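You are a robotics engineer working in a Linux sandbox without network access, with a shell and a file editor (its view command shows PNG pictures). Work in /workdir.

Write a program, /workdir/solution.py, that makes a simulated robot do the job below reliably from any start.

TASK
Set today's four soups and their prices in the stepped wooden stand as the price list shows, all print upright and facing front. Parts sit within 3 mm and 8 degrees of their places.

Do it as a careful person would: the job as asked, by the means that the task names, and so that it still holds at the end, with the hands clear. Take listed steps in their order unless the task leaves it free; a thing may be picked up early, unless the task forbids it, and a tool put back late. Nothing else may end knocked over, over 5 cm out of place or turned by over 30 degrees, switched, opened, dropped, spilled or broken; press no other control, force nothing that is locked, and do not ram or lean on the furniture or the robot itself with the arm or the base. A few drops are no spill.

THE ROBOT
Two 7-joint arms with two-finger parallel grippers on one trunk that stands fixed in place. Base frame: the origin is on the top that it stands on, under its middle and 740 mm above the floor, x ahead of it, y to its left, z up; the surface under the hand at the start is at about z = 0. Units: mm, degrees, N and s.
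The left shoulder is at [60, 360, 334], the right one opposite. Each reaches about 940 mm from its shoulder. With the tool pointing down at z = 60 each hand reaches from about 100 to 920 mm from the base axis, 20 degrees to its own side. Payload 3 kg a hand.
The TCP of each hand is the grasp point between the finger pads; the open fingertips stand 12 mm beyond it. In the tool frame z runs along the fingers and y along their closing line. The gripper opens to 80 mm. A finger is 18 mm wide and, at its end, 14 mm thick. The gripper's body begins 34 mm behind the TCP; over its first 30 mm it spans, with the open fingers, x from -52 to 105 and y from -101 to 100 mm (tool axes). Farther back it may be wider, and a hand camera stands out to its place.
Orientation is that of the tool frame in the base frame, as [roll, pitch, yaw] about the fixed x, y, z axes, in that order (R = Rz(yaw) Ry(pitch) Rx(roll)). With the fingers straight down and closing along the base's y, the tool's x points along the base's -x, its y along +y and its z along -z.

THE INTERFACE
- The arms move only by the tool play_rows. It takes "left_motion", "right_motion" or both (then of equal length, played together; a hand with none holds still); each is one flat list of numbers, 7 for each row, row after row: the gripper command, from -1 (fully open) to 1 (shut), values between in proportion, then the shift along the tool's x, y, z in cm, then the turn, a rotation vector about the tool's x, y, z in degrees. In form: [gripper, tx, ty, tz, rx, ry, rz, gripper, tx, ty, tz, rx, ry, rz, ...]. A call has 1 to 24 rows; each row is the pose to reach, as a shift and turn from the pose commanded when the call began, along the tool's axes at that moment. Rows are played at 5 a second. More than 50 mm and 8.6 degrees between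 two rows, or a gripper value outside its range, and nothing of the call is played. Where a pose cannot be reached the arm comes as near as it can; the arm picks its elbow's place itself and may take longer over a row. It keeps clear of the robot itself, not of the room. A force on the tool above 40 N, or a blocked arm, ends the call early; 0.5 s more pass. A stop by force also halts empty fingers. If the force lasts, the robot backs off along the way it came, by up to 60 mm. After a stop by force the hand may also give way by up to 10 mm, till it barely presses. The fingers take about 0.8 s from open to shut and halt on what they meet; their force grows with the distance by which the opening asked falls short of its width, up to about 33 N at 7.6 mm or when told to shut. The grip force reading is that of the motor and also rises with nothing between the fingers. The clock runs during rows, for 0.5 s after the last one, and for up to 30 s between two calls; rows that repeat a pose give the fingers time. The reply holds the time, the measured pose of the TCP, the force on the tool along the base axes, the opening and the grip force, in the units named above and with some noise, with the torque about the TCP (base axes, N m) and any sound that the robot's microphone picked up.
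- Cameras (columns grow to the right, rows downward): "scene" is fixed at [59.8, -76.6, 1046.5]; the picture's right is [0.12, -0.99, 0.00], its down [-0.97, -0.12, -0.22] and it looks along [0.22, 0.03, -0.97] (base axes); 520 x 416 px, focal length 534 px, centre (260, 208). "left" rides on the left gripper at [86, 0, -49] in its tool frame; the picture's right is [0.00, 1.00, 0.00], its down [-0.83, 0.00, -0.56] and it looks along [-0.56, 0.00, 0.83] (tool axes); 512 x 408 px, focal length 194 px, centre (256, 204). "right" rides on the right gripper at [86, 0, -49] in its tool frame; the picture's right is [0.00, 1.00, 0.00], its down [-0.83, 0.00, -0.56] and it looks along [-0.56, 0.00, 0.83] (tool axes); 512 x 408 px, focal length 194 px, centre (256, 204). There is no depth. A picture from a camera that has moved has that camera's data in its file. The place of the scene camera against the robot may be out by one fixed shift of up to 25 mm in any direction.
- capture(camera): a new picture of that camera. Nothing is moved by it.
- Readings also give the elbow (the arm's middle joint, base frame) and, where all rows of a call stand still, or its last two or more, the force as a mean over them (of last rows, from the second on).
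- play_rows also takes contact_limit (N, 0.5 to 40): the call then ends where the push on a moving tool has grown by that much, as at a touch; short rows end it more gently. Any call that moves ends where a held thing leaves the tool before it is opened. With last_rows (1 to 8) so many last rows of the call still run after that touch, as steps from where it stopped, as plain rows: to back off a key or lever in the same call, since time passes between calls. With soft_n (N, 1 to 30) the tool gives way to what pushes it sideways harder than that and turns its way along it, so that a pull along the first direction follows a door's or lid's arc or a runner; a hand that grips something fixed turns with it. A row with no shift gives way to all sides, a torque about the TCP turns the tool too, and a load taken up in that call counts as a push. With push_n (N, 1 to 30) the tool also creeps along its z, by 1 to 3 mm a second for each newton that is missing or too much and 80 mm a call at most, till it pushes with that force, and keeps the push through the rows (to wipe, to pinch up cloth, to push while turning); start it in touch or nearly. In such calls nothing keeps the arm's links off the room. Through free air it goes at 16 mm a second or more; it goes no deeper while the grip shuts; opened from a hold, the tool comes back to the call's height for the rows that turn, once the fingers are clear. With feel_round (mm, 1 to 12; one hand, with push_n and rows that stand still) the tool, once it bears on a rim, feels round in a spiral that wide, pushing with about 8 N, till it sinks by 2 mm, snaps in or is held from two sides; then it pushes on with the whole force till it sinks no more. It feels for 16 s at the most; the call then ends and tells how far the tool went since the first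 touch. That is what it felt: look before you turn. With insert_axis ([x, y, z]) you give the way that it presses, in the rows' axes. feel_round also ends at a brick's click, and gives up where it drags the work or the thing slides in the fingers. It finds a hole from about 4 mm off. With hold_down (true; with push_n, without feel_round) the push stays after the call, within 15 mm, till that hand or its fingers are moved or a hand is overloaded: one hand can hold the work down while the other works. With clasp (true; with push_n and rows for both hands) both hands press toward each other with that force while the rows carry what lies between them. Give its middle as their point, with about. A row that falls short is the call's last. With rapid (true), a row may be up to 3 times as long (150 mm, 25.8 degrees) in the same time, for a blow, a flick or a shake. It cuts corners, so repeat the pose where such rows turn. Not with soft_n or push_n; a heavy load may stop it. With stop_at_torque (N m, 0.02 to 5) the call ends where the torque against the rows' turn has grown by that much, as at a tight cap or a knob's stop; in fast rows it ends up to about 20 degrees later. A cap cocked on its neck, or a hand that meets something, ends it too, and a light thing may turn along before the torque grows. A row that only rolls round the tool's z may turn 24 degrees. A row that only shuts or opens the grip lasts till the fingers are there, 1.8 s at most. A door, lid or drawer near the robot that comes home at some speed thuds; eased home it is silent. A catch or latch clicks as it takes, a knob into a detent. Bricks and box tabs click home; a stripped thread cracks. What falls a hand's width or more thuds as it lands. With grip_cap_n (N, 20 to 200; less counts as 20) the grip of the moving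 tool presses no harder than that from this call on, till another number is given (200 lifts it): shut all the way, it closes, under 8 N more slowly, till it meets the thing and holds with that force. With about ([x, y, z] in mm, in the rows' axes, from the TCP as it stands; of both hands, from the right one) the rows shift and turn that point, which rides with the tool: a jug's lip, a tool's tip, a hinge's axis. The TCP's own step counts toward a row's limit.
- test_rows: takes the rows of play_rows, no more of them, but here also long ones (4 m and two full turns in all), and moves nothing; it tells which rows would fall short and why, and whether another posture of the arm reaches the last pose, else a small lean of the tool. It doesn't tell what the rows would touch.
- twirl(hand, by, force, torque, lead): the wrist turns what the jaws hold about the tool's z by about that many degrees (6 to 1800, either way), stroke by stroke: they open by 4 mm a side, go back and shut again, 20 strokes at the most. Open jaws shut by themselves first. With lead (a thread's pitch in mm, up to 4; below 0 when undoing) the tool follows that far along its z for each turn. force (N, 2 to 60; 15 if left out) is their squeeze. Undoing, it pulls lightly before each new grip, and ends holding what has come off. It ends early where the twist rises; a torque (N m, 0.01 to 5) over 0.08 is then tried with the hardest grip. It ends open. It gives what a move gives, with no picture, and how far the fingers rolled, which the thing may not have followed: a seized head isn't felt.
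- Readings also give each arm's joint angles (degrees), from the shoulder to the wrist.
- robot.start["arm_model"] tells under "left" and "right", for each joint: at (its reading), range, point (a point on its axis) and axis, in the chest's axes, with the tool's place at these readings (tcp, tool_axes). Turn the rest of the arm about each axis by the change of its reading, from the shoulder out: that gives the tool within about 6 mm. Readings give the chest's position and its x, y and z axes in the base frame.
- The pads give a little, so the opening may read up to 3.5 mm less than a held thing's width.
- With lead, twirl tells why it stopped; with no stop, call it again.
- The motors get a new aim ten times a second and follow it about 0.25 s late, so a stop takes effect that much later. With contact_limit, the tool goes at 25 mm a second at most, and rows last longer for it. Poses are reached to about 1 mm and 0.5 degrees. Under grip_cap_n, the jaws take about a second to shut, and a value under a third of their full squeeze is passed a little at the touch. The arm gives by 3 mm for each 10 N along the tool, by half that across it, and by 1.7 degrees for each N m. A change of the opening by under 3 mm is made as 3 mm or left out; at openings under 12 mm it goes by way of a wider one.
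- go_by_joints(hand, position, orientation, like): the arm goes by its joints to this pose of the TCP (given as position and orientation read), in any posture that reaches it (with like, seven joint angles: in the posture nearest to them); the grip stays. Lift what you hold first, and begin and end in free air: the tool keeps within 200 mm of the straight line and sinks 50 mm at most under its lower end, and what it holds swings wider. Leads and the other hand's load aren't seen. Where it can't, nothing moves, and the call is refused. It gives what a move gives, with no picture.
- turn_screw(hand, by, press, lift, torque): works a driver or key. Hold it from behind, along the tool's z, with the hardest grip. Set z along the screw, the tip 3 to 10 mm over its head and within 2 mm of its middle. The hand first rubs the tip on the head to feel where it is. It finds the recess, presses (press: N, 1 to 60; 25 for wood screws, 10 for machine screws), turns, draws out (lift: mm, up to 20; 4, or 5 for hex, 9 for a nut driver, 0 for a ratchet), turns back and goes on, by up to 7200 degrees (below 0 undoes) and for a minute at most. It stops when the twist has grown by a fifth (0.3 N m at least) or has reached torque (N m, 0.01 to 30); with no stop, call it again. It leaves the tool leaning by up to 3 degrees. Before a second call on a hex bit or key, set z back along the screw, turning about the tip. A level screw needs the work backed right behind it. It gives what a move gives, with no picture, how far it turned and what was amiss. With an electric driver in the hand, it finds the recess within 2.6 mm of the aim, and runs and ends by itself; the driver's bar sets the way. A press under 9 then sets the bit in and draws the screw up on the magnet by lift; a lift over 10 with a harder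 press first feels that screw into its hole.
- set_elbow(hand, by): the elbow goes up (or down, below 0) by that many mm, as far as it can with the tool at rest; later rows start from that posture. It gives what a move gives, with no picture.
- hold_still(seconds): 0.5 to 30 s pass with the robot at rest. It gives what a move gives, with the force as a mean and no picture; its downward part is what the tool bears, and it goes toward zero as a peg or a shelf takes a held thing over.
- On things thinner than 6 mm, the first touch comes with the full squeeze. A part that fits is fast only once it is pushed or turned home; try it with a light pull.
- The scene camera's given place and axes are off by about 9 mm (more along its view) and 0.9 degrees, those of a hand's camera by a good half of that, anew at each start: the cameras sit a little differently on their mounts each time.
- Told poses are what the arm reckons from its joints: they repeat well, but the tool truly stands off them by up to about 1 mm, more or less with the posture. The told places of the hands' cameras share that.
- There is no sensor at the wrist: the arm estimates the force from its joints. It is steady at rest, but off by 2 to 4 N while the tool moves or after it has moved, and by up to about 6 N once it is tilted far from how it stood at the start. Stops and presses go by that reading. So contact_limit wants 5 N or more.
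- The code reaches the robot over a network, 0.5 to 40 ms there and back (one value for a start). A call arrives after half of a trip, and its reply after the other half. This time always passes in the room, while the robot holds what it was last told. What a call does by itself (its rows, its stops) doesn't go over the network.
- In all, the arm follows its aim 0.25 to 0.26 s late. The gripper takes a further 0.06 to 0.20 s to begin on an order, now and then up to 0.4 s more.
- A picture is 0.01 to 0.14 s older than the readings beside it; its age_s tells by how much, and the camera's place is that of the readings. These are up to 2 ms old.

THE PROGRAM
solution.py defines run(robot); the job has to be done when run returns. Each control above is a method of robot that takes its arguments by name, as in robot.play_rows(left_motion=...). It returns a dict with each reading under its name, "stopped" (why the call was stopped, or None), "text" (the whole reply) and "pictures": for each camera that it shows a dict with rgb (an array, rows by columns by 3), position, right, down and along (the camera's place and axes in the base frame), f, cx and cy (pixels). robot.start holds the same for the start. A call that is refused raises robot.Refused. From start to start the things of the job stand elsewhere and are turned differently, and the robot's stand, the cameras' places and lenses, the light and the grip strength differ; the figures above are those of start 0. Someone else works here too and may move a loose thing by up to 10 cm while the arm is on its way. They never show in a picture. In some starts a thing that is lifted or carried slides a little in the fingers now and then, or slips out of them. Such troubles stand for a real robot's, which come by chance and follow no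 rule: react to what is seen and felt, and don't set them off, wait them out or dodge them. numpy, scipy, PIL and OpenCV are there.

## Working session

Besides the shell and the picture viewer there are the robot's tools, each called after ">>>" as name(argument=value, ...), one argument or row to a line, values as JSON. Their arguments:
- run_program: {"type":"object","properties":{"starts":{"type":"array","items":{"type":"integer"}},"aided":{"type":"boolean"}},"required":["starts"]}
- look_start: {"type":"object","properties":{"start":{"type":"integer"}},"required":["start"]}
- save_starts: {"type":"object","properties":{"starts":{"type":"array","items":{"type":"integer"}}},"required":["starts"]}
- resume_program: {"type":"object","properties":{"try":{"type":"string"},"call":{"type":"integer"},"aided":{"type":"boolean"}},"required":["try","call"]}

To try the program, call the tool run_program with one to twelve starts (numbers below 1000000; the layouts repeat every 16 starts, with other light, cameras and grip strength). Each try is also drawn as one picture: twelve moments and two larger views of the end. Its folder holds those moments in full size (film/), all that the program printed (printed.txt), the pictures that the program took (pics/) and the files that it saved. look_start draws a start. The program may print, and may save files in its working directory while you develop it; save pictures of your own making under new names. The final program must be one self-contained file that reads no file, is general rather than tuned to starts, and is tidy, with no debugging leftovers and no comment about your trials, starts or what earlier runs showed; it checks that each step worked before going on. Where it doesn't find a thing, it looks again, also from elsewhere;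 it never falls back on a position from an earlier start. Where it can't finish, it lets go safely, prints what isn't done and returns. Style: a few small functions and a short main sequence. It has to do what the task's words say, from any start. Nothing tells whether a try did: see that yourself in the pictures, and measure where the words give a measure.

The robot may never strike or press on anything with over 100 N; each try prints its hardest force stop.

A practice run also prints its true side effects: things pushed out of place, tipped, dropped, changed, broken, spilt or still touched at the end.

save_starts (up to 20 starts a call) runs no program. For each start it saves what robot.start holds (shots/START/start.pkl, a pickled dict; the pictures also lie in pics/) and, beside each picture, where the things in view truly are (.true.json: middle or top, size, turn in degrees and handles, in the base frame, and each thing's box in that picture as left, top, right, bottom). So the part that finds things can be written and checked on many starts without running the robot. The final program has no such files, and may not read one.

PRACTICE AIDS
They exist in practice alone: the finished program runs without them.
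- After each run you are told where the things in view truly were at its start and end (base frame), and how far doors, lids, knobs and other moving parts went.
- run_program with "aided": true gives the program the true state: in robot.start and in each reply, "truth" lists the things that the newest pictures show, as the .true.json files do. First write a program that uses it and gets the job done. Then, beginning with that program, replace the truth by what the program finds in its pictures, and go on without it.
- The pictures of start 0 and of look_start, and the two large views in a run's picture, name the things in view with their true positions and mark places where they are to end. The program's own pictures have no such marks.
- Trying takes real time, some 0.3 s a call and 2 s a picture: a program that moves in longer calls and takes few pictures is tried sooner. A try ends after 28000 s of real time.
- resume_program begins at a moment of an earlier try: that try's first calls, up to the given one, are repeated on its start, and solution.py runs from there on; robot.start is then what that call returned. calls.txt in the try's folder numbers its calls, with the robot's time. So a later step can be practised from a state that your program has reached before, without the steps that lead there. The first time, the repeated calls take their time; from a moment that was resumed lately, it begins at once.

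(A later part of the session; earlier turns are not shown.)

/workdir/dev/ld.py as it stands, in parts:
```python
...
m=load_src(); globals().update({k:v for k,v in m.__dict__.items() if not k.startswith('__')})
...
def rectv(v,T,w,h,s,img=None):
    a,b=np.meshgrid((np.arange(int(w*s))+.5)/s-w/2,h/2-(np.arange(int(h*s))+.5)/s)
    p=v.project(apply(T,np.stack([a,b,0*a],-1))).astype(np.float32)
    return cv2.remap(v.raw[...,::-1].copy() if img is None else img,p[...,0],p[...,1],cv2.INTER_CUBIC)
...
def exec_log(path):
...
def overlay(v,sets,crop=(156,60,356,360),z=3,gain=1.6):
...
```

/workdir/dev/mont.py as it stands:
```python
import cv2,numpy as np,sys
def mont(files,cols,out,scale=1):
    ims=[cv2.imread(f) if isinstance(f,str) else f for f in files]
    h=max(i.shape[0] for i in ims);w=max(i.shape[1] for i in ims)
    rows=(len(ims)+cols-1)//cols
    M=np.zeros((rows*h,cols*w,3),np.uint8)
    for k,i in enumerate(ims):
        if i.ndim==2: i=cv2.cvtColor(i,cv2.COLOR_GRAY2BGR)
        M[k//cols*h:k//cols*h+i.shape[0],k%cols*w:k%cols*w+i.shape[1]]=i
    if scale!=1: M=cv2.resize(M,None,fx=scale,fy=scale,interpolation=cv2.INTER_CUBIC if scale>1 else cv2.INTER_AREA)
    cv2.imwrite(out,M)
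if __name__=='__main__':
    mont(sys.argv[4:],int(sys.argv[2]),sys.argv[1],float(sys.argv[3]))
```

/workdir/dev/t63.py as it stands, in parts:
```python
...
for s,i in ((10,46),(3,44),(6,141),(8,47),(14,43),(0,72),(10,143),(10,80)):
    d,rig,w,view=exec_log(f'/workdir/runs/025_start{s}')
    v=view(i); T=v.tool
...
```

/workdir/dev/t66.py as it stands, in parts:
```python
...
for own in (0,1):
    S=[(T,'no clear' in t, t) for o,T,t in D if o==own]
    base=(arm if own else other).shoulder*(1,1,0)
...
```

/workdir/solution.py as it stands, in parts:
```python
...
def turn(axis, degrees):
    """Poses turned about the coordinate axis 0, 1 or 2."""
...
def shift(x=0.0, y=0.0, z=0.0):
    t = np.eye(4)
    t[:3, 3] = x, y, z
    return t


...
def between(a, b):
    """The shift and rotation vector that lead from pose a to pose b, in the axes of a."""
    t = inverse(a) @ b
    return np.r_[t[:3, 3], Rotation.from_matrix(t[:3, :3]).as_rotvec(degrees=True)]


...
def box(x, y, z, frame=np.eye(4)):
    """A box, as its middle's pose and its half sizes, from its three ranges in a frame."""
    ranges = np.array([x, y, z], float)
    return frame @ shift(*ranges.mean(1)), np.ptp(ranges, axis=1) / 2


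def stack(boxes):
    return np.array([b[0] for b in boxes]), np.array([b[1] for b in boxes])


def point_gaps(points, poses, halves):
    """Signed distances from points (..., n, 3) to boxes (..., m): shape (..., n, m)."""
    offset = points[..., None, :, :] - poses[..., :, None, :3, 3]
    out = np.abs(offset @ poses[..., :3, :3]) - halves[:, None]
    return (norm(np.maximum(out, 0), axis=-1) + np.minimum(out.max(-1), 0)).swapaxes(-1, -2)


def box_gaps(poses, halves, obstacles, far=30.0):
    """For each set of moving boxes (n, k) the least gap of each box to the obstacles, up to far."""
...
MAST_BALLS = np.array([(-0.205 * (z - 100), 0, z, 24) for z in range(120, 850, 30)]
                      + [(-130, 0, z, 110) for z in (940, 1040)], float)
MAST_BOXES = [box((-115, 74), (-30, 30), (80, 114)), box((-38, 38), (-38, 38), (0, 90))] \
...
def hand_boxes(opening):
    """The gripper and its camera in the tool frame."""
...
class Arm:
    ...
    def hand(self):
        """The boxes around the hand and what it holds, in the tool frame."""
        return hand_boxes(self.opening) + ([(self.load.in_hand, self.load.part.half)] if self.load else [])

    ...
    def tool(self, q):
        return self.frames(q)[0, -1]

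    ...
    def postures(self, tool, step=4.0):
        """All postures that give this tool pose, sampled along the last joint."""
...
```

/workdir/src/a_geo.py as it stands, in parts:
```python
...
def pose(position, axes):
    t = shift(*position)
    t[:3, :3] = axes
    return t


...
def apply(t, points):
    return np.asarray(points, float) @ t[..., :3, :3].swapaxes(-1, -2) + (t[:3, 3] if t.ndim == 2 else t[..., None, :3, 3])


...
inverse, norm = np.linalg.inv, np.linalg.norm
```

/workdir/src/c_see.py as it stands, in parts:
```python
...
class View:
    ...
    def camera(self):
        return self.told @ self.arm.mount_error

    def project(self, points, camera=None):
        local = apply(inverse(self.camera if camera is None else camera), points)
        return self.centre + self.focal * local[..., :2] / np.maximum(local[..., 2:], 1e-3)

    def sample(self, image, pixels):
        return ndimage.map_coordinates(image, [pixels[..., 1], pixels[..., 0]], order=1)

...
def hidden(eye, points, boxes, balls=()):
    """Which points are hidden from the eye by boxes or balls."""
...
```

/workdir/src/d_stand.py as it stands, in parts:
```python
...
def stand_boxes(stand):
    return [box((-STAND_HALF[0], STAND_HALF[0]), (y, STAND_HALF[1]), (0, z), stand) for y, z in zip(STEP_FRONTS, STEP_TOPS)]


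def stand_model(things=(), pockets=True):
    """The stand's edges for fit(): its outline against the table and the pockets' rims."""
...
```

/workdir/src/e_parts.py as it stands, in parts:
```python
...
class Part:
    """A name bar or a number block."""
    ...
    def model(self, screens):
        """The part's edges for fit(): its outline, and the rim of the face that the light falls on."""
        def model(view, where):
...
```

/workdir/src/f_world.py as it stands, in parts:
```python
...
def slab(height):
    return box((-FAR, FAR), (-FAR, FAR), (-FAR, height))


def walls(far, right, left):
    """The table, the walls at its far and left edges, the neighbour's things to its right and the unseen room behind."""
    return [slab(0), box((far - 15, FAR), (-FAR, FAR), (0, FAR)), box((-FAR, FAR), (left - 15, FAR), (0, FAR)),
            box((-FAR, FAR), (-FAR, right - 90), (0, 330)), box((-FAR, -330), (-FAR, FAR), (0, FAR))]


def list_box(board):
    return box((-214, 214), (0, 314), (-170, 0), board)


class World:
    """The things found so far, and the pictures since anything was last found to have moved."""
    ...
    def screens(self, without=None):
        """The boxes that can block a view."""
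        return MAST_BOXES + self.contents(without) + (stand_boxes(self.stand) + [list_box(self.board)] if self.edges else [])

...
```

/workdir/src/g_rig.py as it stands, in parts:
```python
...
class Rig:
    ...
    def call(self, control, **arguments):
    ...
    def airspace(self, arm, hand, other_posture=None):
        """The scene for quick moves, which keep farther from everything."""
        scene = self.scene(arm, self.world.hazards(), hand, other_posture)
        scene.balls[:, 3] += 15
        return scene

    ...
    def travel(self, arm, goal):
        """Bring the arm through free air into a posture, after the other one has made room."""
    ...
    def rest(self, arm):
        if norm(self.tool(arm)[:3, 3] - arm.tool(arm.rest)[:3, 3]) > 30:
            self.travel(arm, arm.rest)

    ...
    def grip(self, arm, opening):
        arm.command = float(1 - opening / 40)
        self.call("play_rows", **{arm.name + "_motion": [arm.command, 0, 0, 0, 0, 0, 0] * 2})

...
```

View /workdir/pics/t66_0.png

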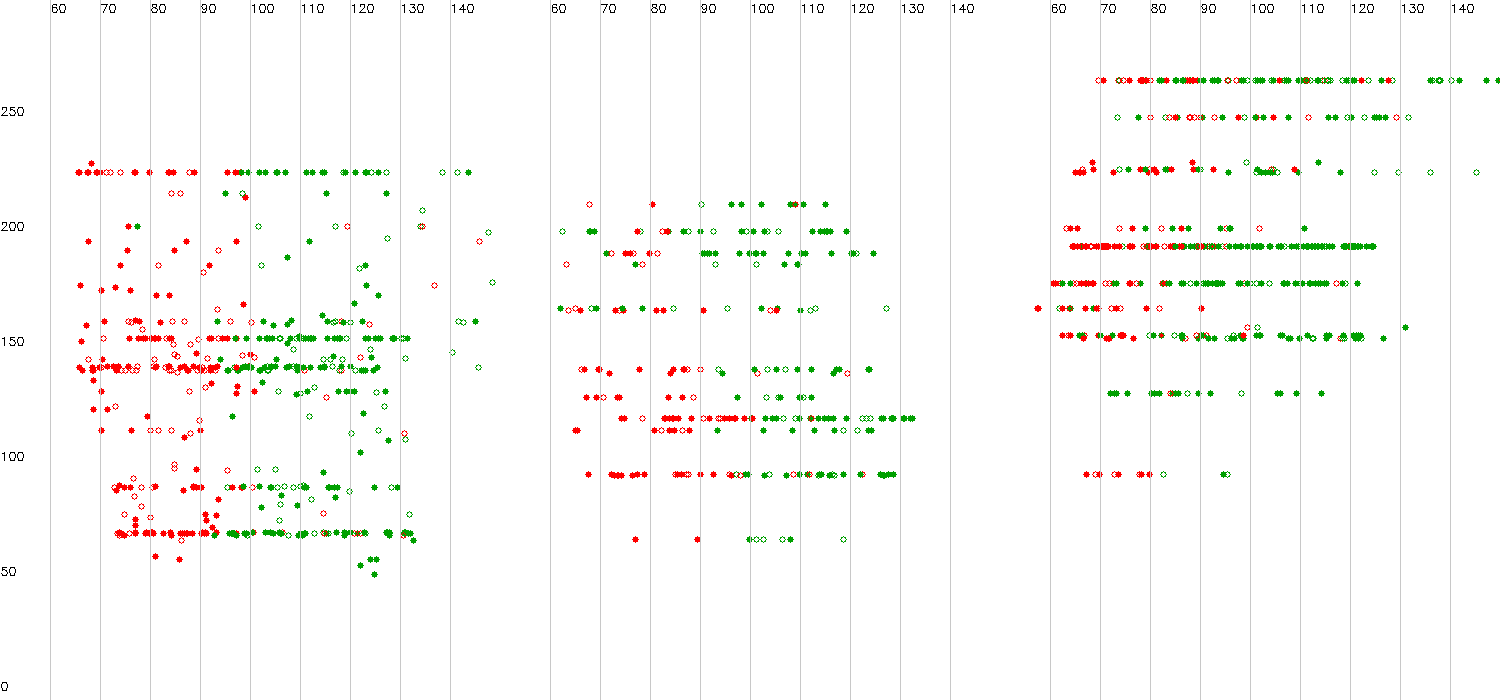

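View /workdir/pics/t66_1.png

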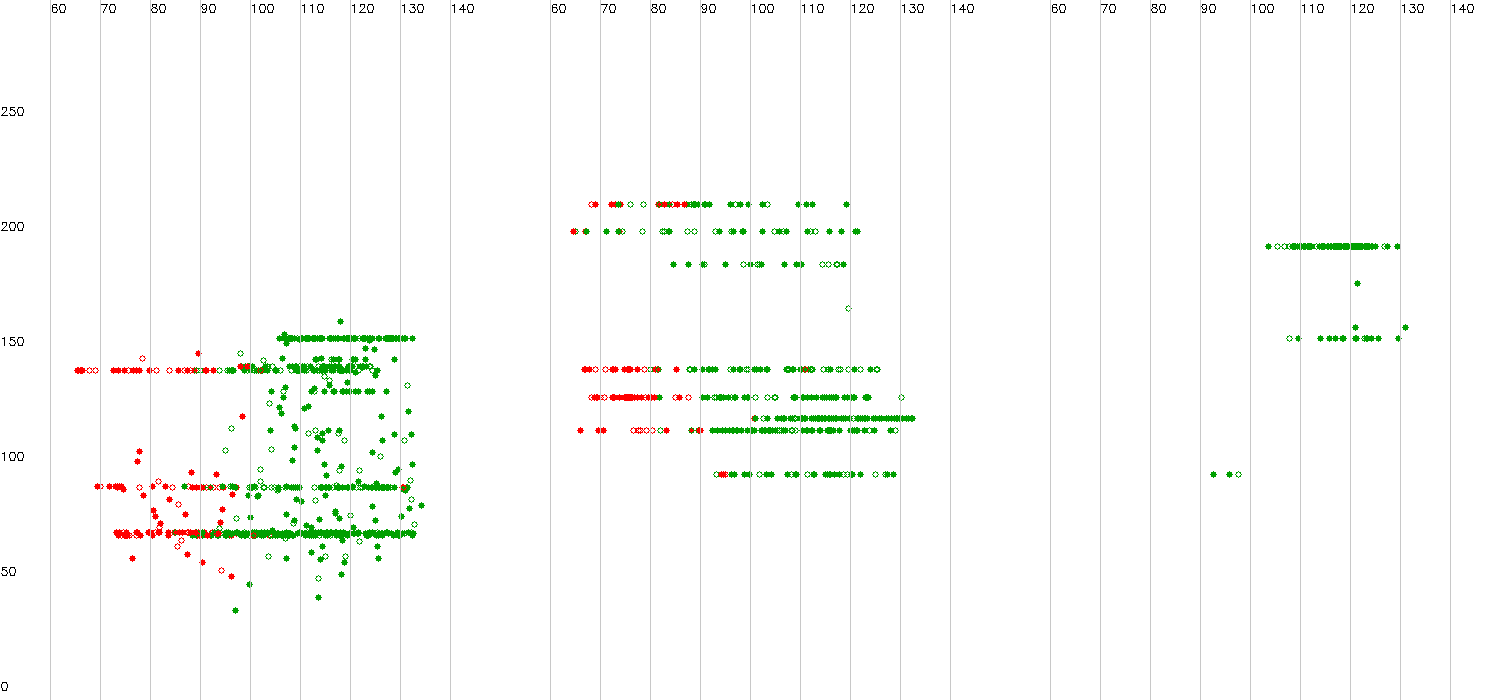

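```bash
cd /workdir; cat src/*.py > solution.py && cat >> solution.py <<'EOF'

import pickle,time
def note(*a): pass
def run(robot):
    rig=Rig(robot,World()); w=rig.world
    w.hazards=lambda: walls(695, -560, 545) + MAST_BOXES + [slab(130), box((470, FAR), (-FAR, FAR), (0, 290))]
    rows = [float(value) for k in range(1, 5) for value in (-1, 2 * k, 0, -4 * k, 0, 0, 0)]
    rig.call("play_rows", left_motion=rows, right_motion=rows)
    for a in rig.arms: rig.rest(a)
    arm,other=rig.arms; D=[]; rnd=np.random.default_rng(1)
    rig.grip(arm,30)
    rig.travel(arm,rig.postures(arm,shift(360,-150,260)@DOWN,rig.airspace(arm,arm.hand()))[0][0])
    t0=time.time(); P,H=stack(hand_boxes(30)[:9])
    while time.time()-t0<360:
        a=rnd.uniform(-150,60); r=rnd.uniform(40,260); z=rnd.choice([28,28,rnd.uniform(28,200),rnd.uniform(28,650)])
        T=shift(0,0,z)@turn(2,a)@shift(r)@turn(2,rnd.uniform(0,360))@DOWN@turn(1,rnd.choice([0,0,0,12,-12,24,-24,35,-35,48,-48]))
        b=MAST_BALLS
        g=min((point_gaps(b[:,:3],T@P,H)-b[:,3:]).min(),box_gaps((T@P)[None],H,stack(MAST_BOXES),100).min())
        b=arm.foot_balls
        if (point_gaps(b[:,:3],T@P,H)-b[:,3:]).min()<45: continue
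        if not -15<g<70 or ((T@P)[:,2,3]-(np.abs((T@P)[:,2,:3])*H).sum(1)).min()<2: continue
        Q=arm.postures(T)
        if not len(Q): continue
        v=between(rig.tool(arm),T)
        r=robot.test_rows(right_motion=[0.25,*(v[:3]/10).tolist(),*v[3:].tolist()])
        D.append((g,T,r['text']))
    pickle.dump((dict(robot.start),D),open('probe.pkl','wb')); print(len(D))
EOF
```

```text
(no output)
```

>>> run_program(
  starts=[4],
  aided=true,
)

```text
start 4: the program ran to its end; ended at 61 s after 2767 calls; force stops 0; side effects: none; picture: runs/029_start4/film.png
truly, at the start (base frame, mm): price stand middle [318.0, -64.0, 44.0], turned 86.0 degrees; clam chowder name bar middle [453.0, 252.0, 18.0], turned 95.0 degrees; number one block middle [294.0, -386.0, 18.0], turned -142.0 degrees; number two block middle [450.0, -356.0, 18.0], turned -120.0 degrees; number nine block middle [492.0, -347.0, 18.0], turned 131.0 degrees; number nine block middle [341.0, -372.0, 18.0], turned 138.0 degrees; tomato basil name bar middle [177.0, 206.0, 18.0], turned 142.0 degrees; number eight block middle [132.0, -458.0, 18.0], turned -168.0 degrees; number four block middle [343.0, -251.0, 18.0], turned -62.0 degrees; number nine block middle [256.0, -490.0, 18.0], turned -87.0 degrees; tortilla name bar middle [476.0, -22.0, 18.0], turned 76.0 degrees; number one block middle [185.0, -294.0, 18.0], turned -60.0 degrees; number zero block middle [389.0, -535.0, 18.0], turned -132.0 degrees; number four block middle [541.0, -311.0, 18.0], turned -63.0 degrees; number nine block middle [465.0, -232.0, 18.0], turned -90.0 degrees; black bean name bar middle [272.0, 237.0, 18.0], turned 98.0 degrees
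truly, at the end (base frame, mm): price stand middle [318.0, -64.0, 44.0], turned 86.0 degrees; clam chowder name bar middle [453.0, 252.0, 18.0], turned 95.0 degrees; number one block middle [294.0, -386.0, 18.0], turned -142.0 degrees; number two block middle [450.0, -356.0, 18.0], turned -120.0 degrees; number nine block middle [492.0, -347.0, 18.0], turned 131.0 degrees; number nine block middle [341.0, -372.0, 18.0], turned 138.0 degrees; number eight block middle [132.0, -458.0, 18.0], turned -168.0 degrees; number four block middle [343.0, -251.0, 18.0], turned -62.0 degrees; number nine block middle [256.0, -490.0, 18.0], turned -87.0 degrees; tortilla name bar middle [476.0, -22.0, 18.0], turned 76.0 degrees; number zero block middle [389.0, -535.0, 18.0], turned -132.0 degrees; number four block middle [541.0, -311.0, 18.0], turned -63.0 degrees; number nine block middle [465.0, -232.0, 18.0], turned -90.0 degrees; black bean name bar middle [272.0, 237.0, 18.0], turned 98.0 degrees; number nine block middle [452.0, -510.0, 18.0], turned 40.0 degrees; number four block middle [266.0, -270.0, 18.0], turned -179.0 degrees
2761
```

```bash
cd /workdir && cat > dev/t67.py <<'EOF'
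from ld import *
import re,collections
start,D=pickle.load(open('/workdir/runs/029_start4/probe.pkl','rb'))
P,H=stack(hand_boxes(30)[:9])
c=collections.Counter(re.sub(r'[-\d.]+','#',t)[40:] for o,T,t in D)
for k,n in c.most_common(6): print(n,k[:150])
T=np.array([d[1] for d in D]); bad=np.array(['no clear' in d[2] for d in D]); g=np.array([d[0] for d in D])
for lo in range(-15,70,5): k=(g>=lo)&(g<lo+5); print(lo,k.sum(),bad[k].mean().round(2),end=' | ')
pts=np.concatenate([apply(p,h*np.array(list(m.itertools.product(*[np.linspace(-1,1,2+int(x/5)) for x in h])))) for p,h in zip(P,H)])
im=np.full((800,1500,3),255,np.uint8)
for i in range(len(D)):
    W=apply(T[i],pts); cx=np.minimum(0,-0.205*(W[:,2]-100)); r=np.hypot(W[:,0]-cx,W[:,1]); j=r.argmin(); col=(0,0,255) if bad[i] else (0,160,0)
    cv2.circle(im,(int(r[j]*4),int(790-W[j,2])),2,col,-1)
    if W[j,2]<130: cv2.circle(im,(int(1100-W[j,1]*3),int(400-W[j,0]*3)),2,col,-1)
for x in range(0,160,10): cv2.line(im,(x*4,0),(x*4,800),(200,200,200)); cv2.putText(im,str(x),(x*4,12),0,.4,(0,0,0))
for z in range(0,800,50): cv2.putText(im,str(z),(0,790-z),0,.4,(0,0,0))
for r in (50,100): cv2.circle(im,(1100,400),3*r,(150,150,150))
cv2.imwrite('/workdir/pics/t67.png',im)
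EOF
cd dev && python t67.py | cut -c1-420
```

```text
1403 
513 #: joint #, # at its end (# is at the shoulder); short by # mm and # degrees; another posture of the arm reaches the last pose)
461 #: the arm would meet the robot's body; short by # mm and # degrees; another posture of the arm reaches the last pose)
190 #: the arm would meet the robot's body; short by # mm and # degrees; no clear posture reaches the last pose from here; it does with the tool turned by
117 #: joint # at its end (# is at the shoulder); short by # mm and # degrees; another posture of the arm reaches the last pose)
27 #: joint #, # at its end (# is at the shoulder); short by # mm and # degrees; no clear posture reaches the last pose from here; it does with the tool 
-15 173 0.42 | -10 199 0.21 | -5 204 0.05 | 0 228 0.09 | 5 198 0.04 | 10 189 0.05 | 15 188 0.06 | 20 187 0.05 | 25 133 0.05 | 30 158 0.04 | 35 148 0.05 | 40 143 0.06 | 45 136 0.07 | 50 123 0.06 | 55 120 0.08 | 60 116 0.06 | 65 118 0.08 | 
```

View /workdir/pics/t67.png

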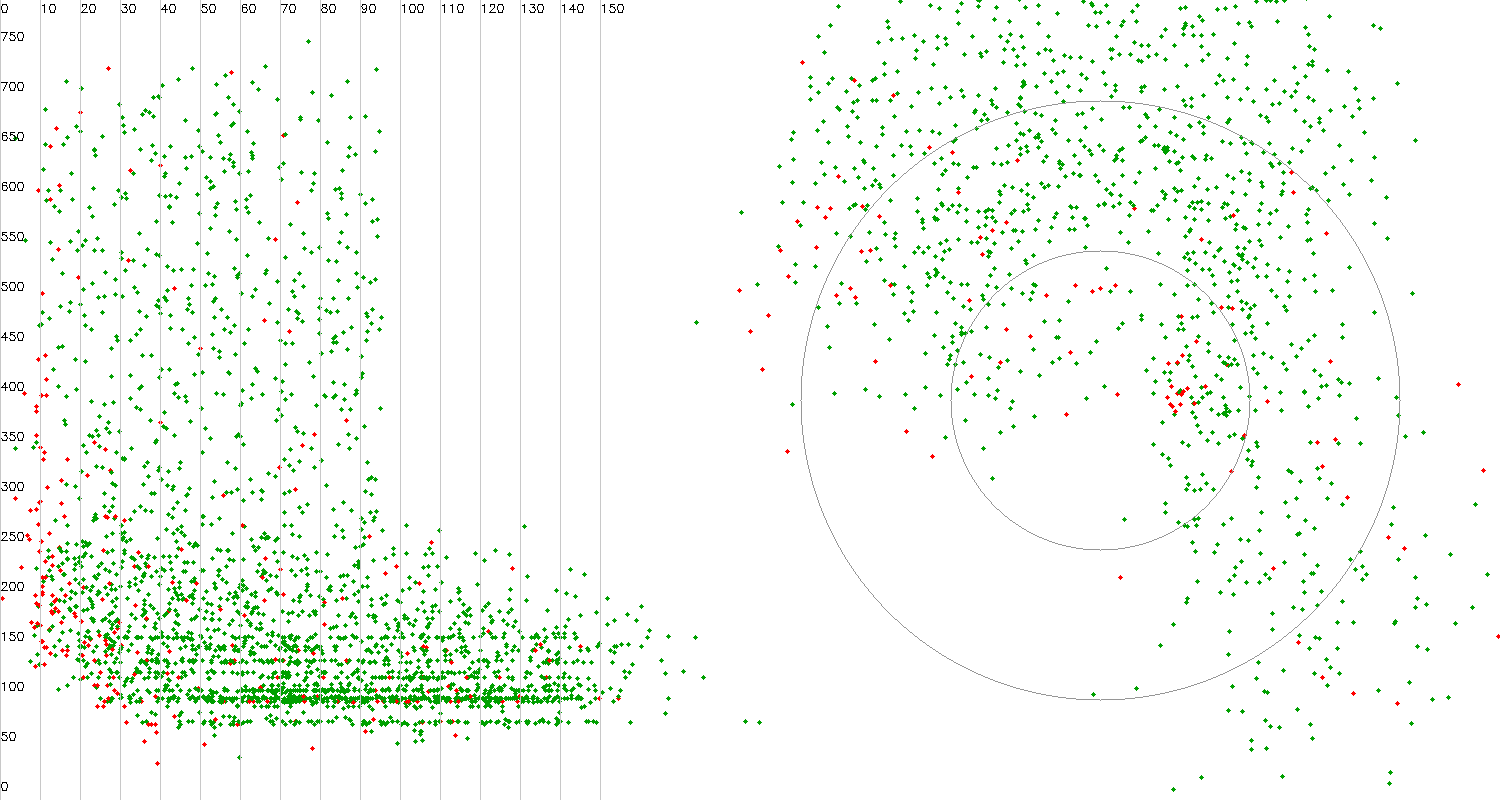

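```bash
cd /workdir; cat > dev/t68.py <<'EOF'
from ld import *
ims=[]
for s in (1,2,3,6,8,9,10,12,14):
    d,rig,w,view=exec_log(f'/workdir/runs/025_start{s}')
    for k,st in enumerate(d['states']):
        if 'drop' not in st: continue
        V=[view(i) for i in range(st['first'],st['n'])]
        v=min(V,key=lambda v:(v.camera[:3,0]@st['stand'][:3,0]<0.7, ))
        T=st['stand']@shift(z=50)
        im=rectv(v,T,420,320,0.9); cv2.putText(im,f"{s}.{k} {'bar' if st['bar'] else 'blk'} {st['drop']}",(3,14),0,.5,(0,255,255)); ims.append(np.uint8(255*(im/255.)**0.75))
print(len(ims))
mont(ims,4,'/workdir/pics/t68.png')
print(d['shots'][50]['truth'][:2])
EOF
cd dev && python t68.py | cut -c1-620
```

```text
28
[{'name': 'price stand', 'centre': [315.0, -63.0, 44.0], 'size': [302.0, 200.0, 88.0], 'yaw': -89.0, 'tilt': 0, 'foot_top_z': [0.0, 88.0]}, {'name': 'clam chowder name bar', 'centre': [83.0, 161.0, 18.0], 'size': [125.0, 16.0, 36.0], 'yaw': -1.0, 'tilt': 0, 'foot_top_z': [0.0, 36.0]}]
```

View /workdir/pics/t68.png

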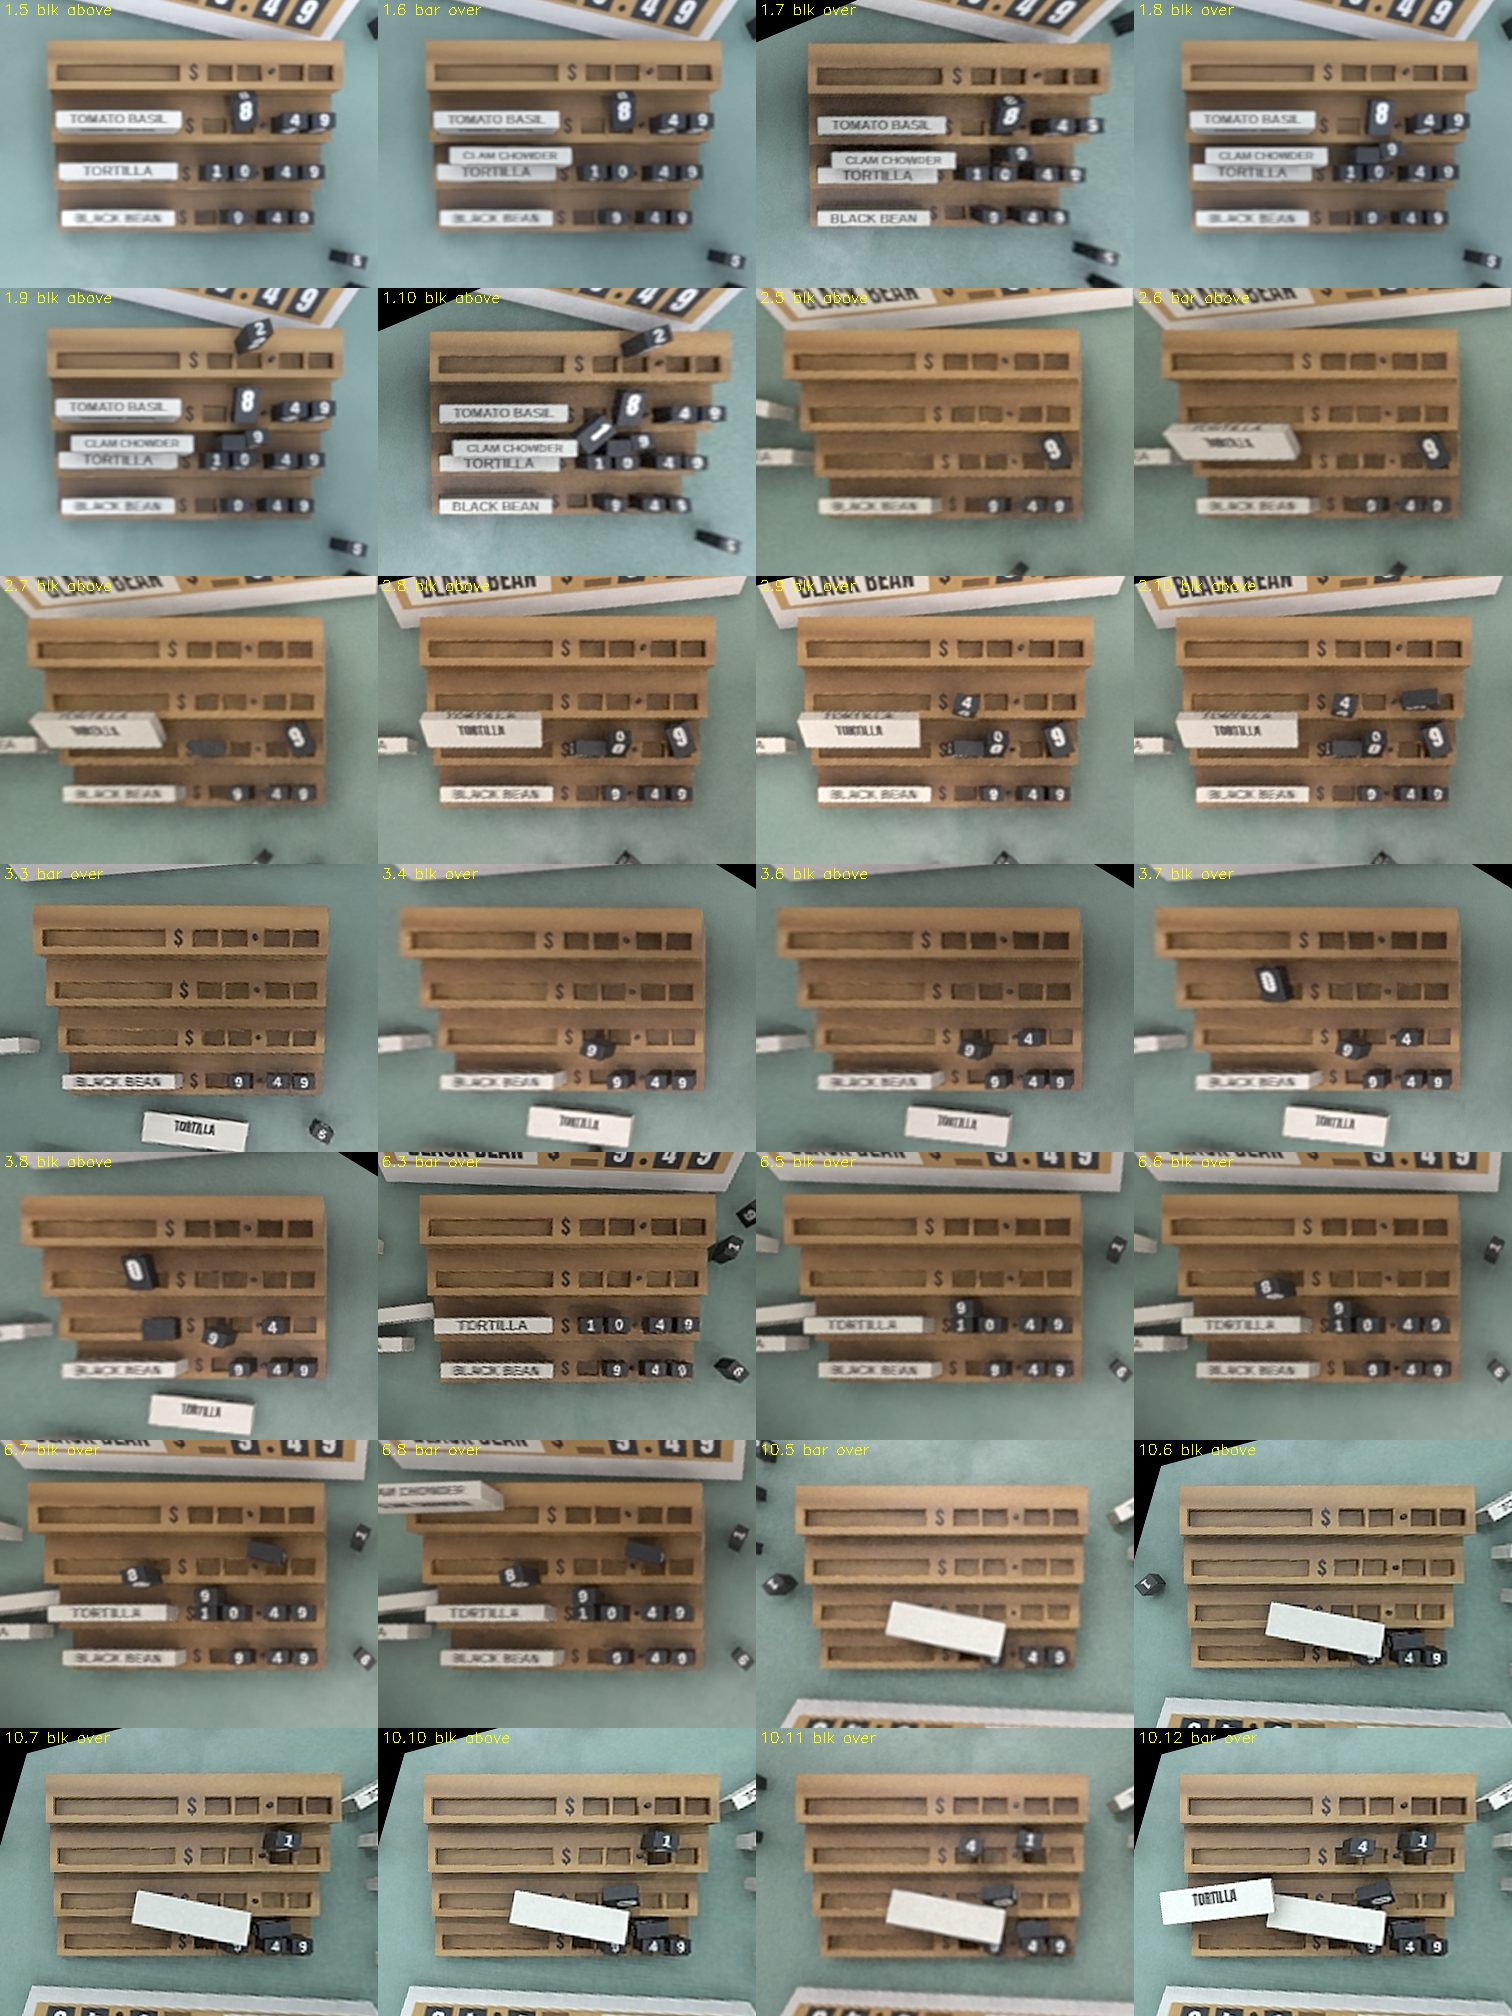

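```bash
cd /workdir && f(){ sed "s/\.0\b//g; s/'//g" | cut -c1-170; }; grep -A9 "== (0, 0)" runs/025_start8/notes.txt | f; echo; grep -B3 "met something" runs/025_start14/notes.txt | f; echo; grep -B6 "slipped" runs/025_start14/notes.txt | f; echo;  cat runs/025_start*/notes.txt | grep -E " seated " | awk '{print $4}' | sort -n | tr '\n' ' '; cat runs/025_start*/notes.txt | grep " felt " | f | cut -c9-130
```

```text
1009  87 == (0, 0) right [192.2, 240.3] 137.22 0.98
1027  88 take 0.99 [0.1, 0.5, 0] [66, 16, 6, 128, -3, 37, -193]
1037  89 gripped 0.92 [1.4, 0.3, -1.7, -0.1, -0.5, 0] [-0, -0.3, -0.2, -0.3, -0.1, 0.2]
1047  90 held 0.98 [3.4, -0, -1.2, 0, -2, 0]
1047  90 aim 0.89 [0.8, -0.5, -0]
1053  91 held 0.92 [1, 0.2, -0.1, -0, 0.1, 0]
1053  91 aim 0.83 [2.2, -0.1, 0.3]
1055  91 insert [-0.4, 0.7, 1.6, 0.1, -0.4, -0.2] [1, 0.8, 0.4]
1060  92 seated 1 [2.3, 0.5, 1.5, -0.2, -2.4, -0]
1060  92 == (1, 2) right [464, -176.8] 190.89 1

1155 111 gripped 0.96 [-0, -1.2, -1.5, -1.2, 0, -0] [0.6, -0.6, -0.1, 0.1, 0, -0.1]
1165 112 held 0.56 [-0, -0.1, -0.5, -1.2, 0, -0]
1165 112 aim 0.81 [0.1, 1, -0.2]
1173 112 !!Trouble the hand met something on its way down [232, -360, 976] [234, -192, 73] [fill_stand, advance, insert, insert, lower]
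--
1328 126 gripped 0.44 [1.4, -0, -1.9, -0, -1.2, 0] [0, -0.3, -0.7, -0, 0.4, -0.2]
1336 127 held 0.35 [0.4, -0, -0.3, -0, 2.2, 0]
1336 127 aim 0.87 [0.3, -0.2, -0.1]
1344 127 !!Trouble the hand met something on its way down [233, -358, 974] [233, -192, 65] [fill_stand, advance, insert, insert, lower]
--
1501 141 gripped 0.5 [1.3, -0, -1, -0, -1.5, 0] [0.4, -0.2, 0.4, -0, 0.1, -0.1]
1510 142 held 0.41 [0.4, 0, -0.2, 0, 2.3, -0]
1510 142 aim 0.84 [0.2, -0.3, -0.1]
1517 142 !!Trouble the hand met something on its way down [234, -360, 974] [234, -193, 65] [fill_stand, advance, insert, insert, lower]

 985  95 seated 1 [-0.4, 0.4, 0.5, 0.1, -0.8, -0.3]
 985  95 == (0, 4) left [478.7, -226.9] 169.38 0.99
 999  96 take 0.94 [1.3, 0.6, -0.2] [48, 50, 9, 66, -3, 75, 20]
1006  97 gripped 0.89 [0, 1.2, -2.6, 0.6, -0, 0] [-0.2, 0.1, 0.1, 0, -0.1, -0.1]
1012  98 held 0.78 [0, -1.9, 1.1, -2.3, -0, 0]
1012  98 aim 0.95 [2.1, 0.5, -0.1]
1015  98 !!Trouble a part slipped out of the fingers [232, -360, 976] [234, -193, 95] [insert, insert, lower, slide, call]

0.48 0.48 0.48 0.5 0.52 0.52 0.52 0.52 0.55 0.55 0.55 0.57 0.57 0.6 0.6 0.62 0.62 0.62 0.63 0.7 0.7 0.7 0.73 0.75 0.75 0.75 0.78 0.78 0.78 0.8 0.8 0.85 0.85 0.92 0.98 1.0 1.0 1.0 1.0 1.0 1.0 1.0 1.0 1.0 1.0 1.0  felt [-1, 1.6, -0.4, -0.4, -0.2, -0.1] stopped in row 4 (right hand): it sank and bears again, or is held from two side
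 felt [-0.8, 0.9, -0.9, -0.4, 1.7, 0] stopped in row 4 (left hand): it sank and bears again, or is held from two sides
 felt [-0.8, -0.3, -0.2, 0.2, -0, -0.1] stopped in row 4 (right hand): it sank and bears again, or is held from two side
 felt [-1.5, 0.9, -0.3, -0.1, 0.1, 0.5] stopped in row 4 (right hand): it sank and bears again, or is held from two side
 felt [1.4, 1.5, -0.8, 0.9, 0.1, 0.1] stopped in row 4 (left hand): it sank and bears again, or is held from two sides
 felt [-2.3, -0.3, -0.4, 0.2, 0.5, 0.1] stopped in row 4 (left hand): it sank and bears again, or is held from two sides
 felt [-3.9, 1.4, -0.8, 0.2, -0.2, 0.2] stopped in row 4 (left hand): it sank and bears again, or is held from two sides
 felt [1, 0.2, -0.1, 0.5, 0.5, 0.7] stopped in row 4 (right hand): it sank and bears again, or is held from two side
 felt [-0.8, 0.1, -0.2, 0.3, -0.2, -0.1] stopped in row 4 (right hand): it sank and bears again, or is held from two side
 felt [-0.3, -0.6, -0.3, -0.1, -0.1, 0.1] stopped in row 4 (left hand): it sank and bears again, or is held from two sides
 felt [-1, 0.2, -0.1, -0.1, 0.1, -0.4] stopped in row 4 (left hand): it sank and bears again, or is held from two sides
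 felt [-0.3, 0, 0.2, -0.2, 0, -0.3] stopped in row 4 (left hand): it sank and bears again, or is held from two sides
 felt [1.3, -0.1, -0.9, -0.3, -0.3, 0.2] stopped in row 4 (left hand): it sank and bears again, or is held from two sides
 felt [1.2, -0.1, -0.4, 0.1, -0.1, 0.9] stopped in row 4 (right hand): it sank and bears again, or is held from two side
```

```bash
cd /workdir
cat > dev/stray.py <<'EOF'
from ld import *
itertools,ndimage,Rotation=m.itertools,m.ndimage,m.Rotation
VOXEL=3.0
def ground(v): return np.clip(np.maximum(2*v.table-0.8, -1.25*v.green-0.75),0,1)
def hull(views, low, high, screens):
    points = np.stack(np.meshgrid(*[np.arange(a, b, VOXEL) for a, b in zip(low, high)], indexing="ij"), -1)
    filled = np.ones(points.shape[:3], np.float32)
    for view in views:
        g=ground(view)
        for layer, spots in zip(filled, points):
            left = layer > 0
            empty = view.sample(g, view.project(spots[left])) * ~hidden(view.camera[:3, 3], spots[left], screens)
            layer[left] = np.minimum(layer[left], 1 - empty)
    return points, filled
def lattice(half, grow, step):
    p=np.array(list(itertools.product(*[np.linspace(-h,h,max(3,int(2*h/step)+1)) for h in half+grow])))
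    return p
def search(points, filled, solid, half, rnd):
    low=points[0,0,0]
    inner=lattice(half,-2,9 if half is BAR else 6); outer=lattice(half,4,12 if half is BAR else 8); outer=outer[(np.abs(outer)>half).any(1)]
    free=filled*~solid
    gain=np.where(solid,-0.5,filled)
    def look(grid,poses,pts): return ndimage.map_coordinates(grid,((apply(poses,pts)-low)/VOXEL).transpose(2,0,1),order=1).mean(1)
    def score(poses): return look(gain,poses,inner)-0.7*look(free,poses,outer)
    depth=ndimage.distance_transform_edt(free>0.5)
    cand=points[depth>=2]
    if not len(cand): return []
    P=np.tile(np.eye(4),(3000,1,1)); P[:,:3,3]=cand[rnd.integers(len(cand),size=len(P))]; P[:,:3,:3]=Rotation.random(len(P),random_state=rnd).as_matrix()
    S=score(P)
    for k,(keep,s) in enumerate(zip(np.geomspace(150,12,16).astype(int),np.geomspace(1,0.12,16))):
        o=np.argsort(-S)[:keep]; P,S=P[o],S[o]
        n=1500//keep
        D=np.tile(np.eye(4),(keep*n,1,1)); D[:,:3,3]=rnd.normal(size=(len(D),3))*s*(2+half/6); D[:,:3,:3]=Rotation.from_rotvec(rnd.normal(size=(len(D),3))*s*(0.25,*[0.25*min(1,25/half[0])]*2)).as_matrix()
        Q=P[:,None]@D.reshape(keep,n,4,4); T=score(Q.reshape(-1,4,4)).reshape(keep,n)
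        b=T.argmax(1); up=T.max(1)>S; P[up]=Q[np.arange(keep),b][up]; S=np.maximum(S,T.max(1))
    o=np.argsort(-S); return [(P[i],S[i]) for i in o]
if __name__=='__main__':
  ims=[]; rnd=np.random.default_rng(0)
  for s in map(int,sys.argv[1:]):
    d,rig,w,view=exec_log(f'/workdir/runs/025_start{s}'); strays=[]
    for k,st in enumerate(d['states']):
        if 'drop' not in st: continue
        t0=time.process_time()
        V=[view(i) for i in range(st['first'],st['n'])]
        w.stand=fit(st['stand'],[3,3,0,0,0,1],V,stand_model(),[3,2])[0]; w.placed={p:Part(BLOCK if p[1] else BAR,None) for p in st['placed']}
        w.parts=[Part(BAR if p[0] else BLOCK,p[1]) for p in st['parts']]+strays
        c=apply(w.stand,[(x,y,0) for x in(-210,210) for y in(-160,160)])
        points,filled=hull(V,np.r_[c.min(0)[:2],-3],np.r_[c.max(0)[:2],140],stand_boxes(w.stand)+[list_box(w.board)])
        some=filled>0; solid=np.zeros(filled.shape,bool)
        solids=stack([slab(0)]+w.screens()); solid[some]=np.concatenate([point_gaps(p,*solids).min(1) for p in np.array_split(points[some],30)])<0
        half=BAR if st['bar'] else BLOCK; t1=time.process_time()
        R=search(points,filled,solid,half,rnd); t2=time.process_time()
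        if not R: print(s,k,'none'); continue
        p=Part(half,R[0][0]); sc=w.screens(); p0=p.pose
        p.pose,share=fit(p.pose,[3,3,3,8,8,8],V,p.model(sc),[3,2,2])
        tr=[t for v in V for t in v.s['truth'] if ('bar' in t['name'])==st['bar'] and 'stand' not in t['name']]
        t=min(tr,key=lambda t:norm(t['centre']-p.pose[:3,3])) if tr else None
        print(s,k,'bar' if st['bar'] else 'blk','score %.2f share %.2f'%(R[0][1],share),'moved',between(p0,p.pose).round(),'err',t and ((p0[:3,3]-t['centre']).round(),(p.pose[:3,3]-t['centre']).round(),t['tilt'],np.degrees(np.arccos(abs(p.pose[2,2]))).round()),'%.1f %.1f'%(t1-t0,t2-t1))
        strays.append(p); row=[]
        for v in V[:4]:
            u=v.project(p.pose[:3,3]).astype(int); r=60 if st['bar'] else 30; u=np.clip(u,r,v.size-r)
            row.append(overlay(v,[(apply(T,np.concatenate(p.edges)[::2,0]),c) for T,c in((p.pose,(0,0,255)),)],(u[0]-r,u[1]-r,u[0]+r,u[1]+r),90/r))
        ims+=row+[row[0]*0]*(4-len(row))
  mont(ims,8,'/workdir/pics/stray.png')
EOF
cd dev && python stray.py 1 2 3 6 10 | cut -c1-220
```

```text
1 5 blk score 0.82 share 0.39 moved [ -2.  -0.   2.  15. -15.   3.] err (array([ 0., -1., -1.]), array([-1., -2.,  1.]), 46, np.float64(81.0)) 2.6 0.3
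1 6 bar score 0.77 share 1.00 moved [ 0.  1. -0. -1. -0. -0.] err (array([101., -28., -52.]), array([100., -28., -52.]), 0, np.float64(0.0)) 2.7 0.5
1 7 blk score 0.79 share 0.17 moved [ 1. -2. -1.  1.  0. -1.] err (array([ 14., 150.,  58.]), array([ 12., 150.,  59.]), 0, np.float64(27.0)) 3.3 0.3
1 8 blk score 0.79 share 0.38 moved [ 1. -2.  2. -2. -1. -3.] err (array([ 17., 115.,  73.]), array([ 16., 113.,  71.]), 0, np.float64(89.0)) 2.7 0.3
1 9 blk score 0.76 share 0.23 moved [ 1.  2. -0.  1. -0.  2.] err (array([ 9., 82., 59.]), array([ 6., 82., 58.]), 180, np.float64(28.0)) 2.6 0.3
1 10 blk score 0.79 share 0.00 moved [ 0.  0.  0.  0. -0.  0.] err (array([ 11., -30., -61.]), array([ 11., -30., -61.]), 0, np.float64(89.0)) 3.3 0.3
2 5 blk score 0.83 share 0.22 moved [-3. -1. -2.  7. -8. -7.] err (array([ 58., 292.,  42.]), array([ 59., 294.,  44.]), 0, np.float64(10.0)) 2.2 0.3
2 6 bar score 0.78 share 1.00 moved [ 1.  1. -0. -2.  4. -0.] err (array([ 119., -182.,  -42.]), array([ 118., -182.,  -42.]), 45, np.float64(4.0)) 2.2 0.5
2 7 blk score 0.76 share 0.57 moved [ -1.   3.   3.   3. -15.  10.] err (array([59.,  2., 26.]), array([61.,  6., 26.]), 0, np.float64(72.0)) 2.2 0.3
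2 8 blk score 0.83 share 0.27 moved [-0.  2.  1.  1.  2. -6.] err (array([-49.,  55.,  12.]), array([-51.,  54.,  12.]), 69, np.float64(86.0)) 2.1 0.3
2 9 blk score 0.79 share 0.26 moved [ 0.  3. -1.  1.  0.  2.] err (array([-48.,  91.,  11.]), array([-51.,  90.,  11.]), 69, np.float64(89.0)) 2.1 0.3
2 10 blk score 0.78 share 0.37 moved [-1.  0. -0. -3. -2.  2.] err (array([-2., -0.,  9.]), array([-1., -1.,  9.]), 113, np.float64(11.0)) 2.1 0.3
3 3 bar score 0.80 share 1.00 moved [-0. -2.  1. -3. -0. -0.] err (array([ 177., -190.,  -13.]), array([ 175., -190.,  -13.]), 0, np.float64(3.0)) 2.5 0.4
3 4 blk score 0.79 share 0.23 moved [-0. -1.  2. -6. -5.  5.] err (array([ 23., 239., -13.]), array([ 24., 237., -13.]), 0, np.float64(78.0)) 2.3 0.3
3 6 blk score 0.79 share 0.23 moved [-2. -1.  1. -1.  1. -1.] err (array([ 23., 237.,  12.]), array([ 24., 238.,  15.]), 0, np.float64(84.0)) 2.3 0.3
3 7 blk score 0.79 share 0.20 moved [ 0. -0.  2. -9. -0.  7.] err (array([-48., 163.,  56.]), array([-48., 161.,  56.]), 67, np.float64(85.0)) 2.3 0.3
3 8 blk score 0.80 share 0.00 moved [ 0.  0. -0.  0. -0. -0.] err (array([ 175., -145.,   60.]), array([ 175., -145.,   60.]), 0, np.float64(30.0)) 2.3 0.3
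6 3 bar score 0.72 share 0.72 moved [ 3.  0. -3. -5.  4.  1.] err None 2.2 0.5
6 5 blk score 0.81 share 0.32 moved [ 1.  2. -0.  1. -5. -8.] err None 2.3 0.3
6 6 blk score 0.83 share 0.18 moved [ 1. -2.  0.  2.  3. -1.] err None 2.2 0.3
6 7 blk score 0.83 share 0.39 moved [-1. -1.  0.  8.  2. -1.] err None 2.2 0.3
6 8 bar score 0.77 share 0.94 moved [-1.  1.  0. -1.  3.  0.] err None 2.4 0.5
10 5 bar score 0.81 share 0.00 moved [-0. -3. -1.  5. -0.  1.] err (array([  10., -169.,   -0.]), array([  13., -169.,   -1.]), 0, np.float64(10.0)) 2.4 0.5
10 6 blk score 0.79 share 0.00 moved [ 0. -0. -0.  0. -0. -0.] err (array([ 97., -11.,  -0.]), array([ 97., -11.,  -0.]), 0, np.float64(7.0)) 2.4 0.3
10 7 blk score 0.79 share 0.00 moved [ 0.  1. -3.  1. -2. -1.] err (array([  3.,  71., -69.]), array([  0.,  70., -68.]), 0, np.float64(88.0)) 2.3 0.3
10 10 blk score 0.80 share 0.56 moved [-1. -1. -0. -5.  2. -1.] err (array([-1.,  1.,  1.]), array([-0.,  0.,  1.]), 0, np.float64(3.0)) 2.3 0.3
10 11 blk score 0.80 share 0.27 moved [ 1.  1.  1. -2. -3.  7.] err (array([-17.,   1.,   4.]), array([-16.,   1.,   3.]), 0, np.float64(89.0)) 2.2 0.3
10 12 bar score 0.75 share 0.88 moved [-1.  5.  1. -3. -1. 11.] err (array([-0.,  1., -6.]), array([ 1.,  0., -1.]), 91, np.float64(87.0)) 2.4 0.5
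```

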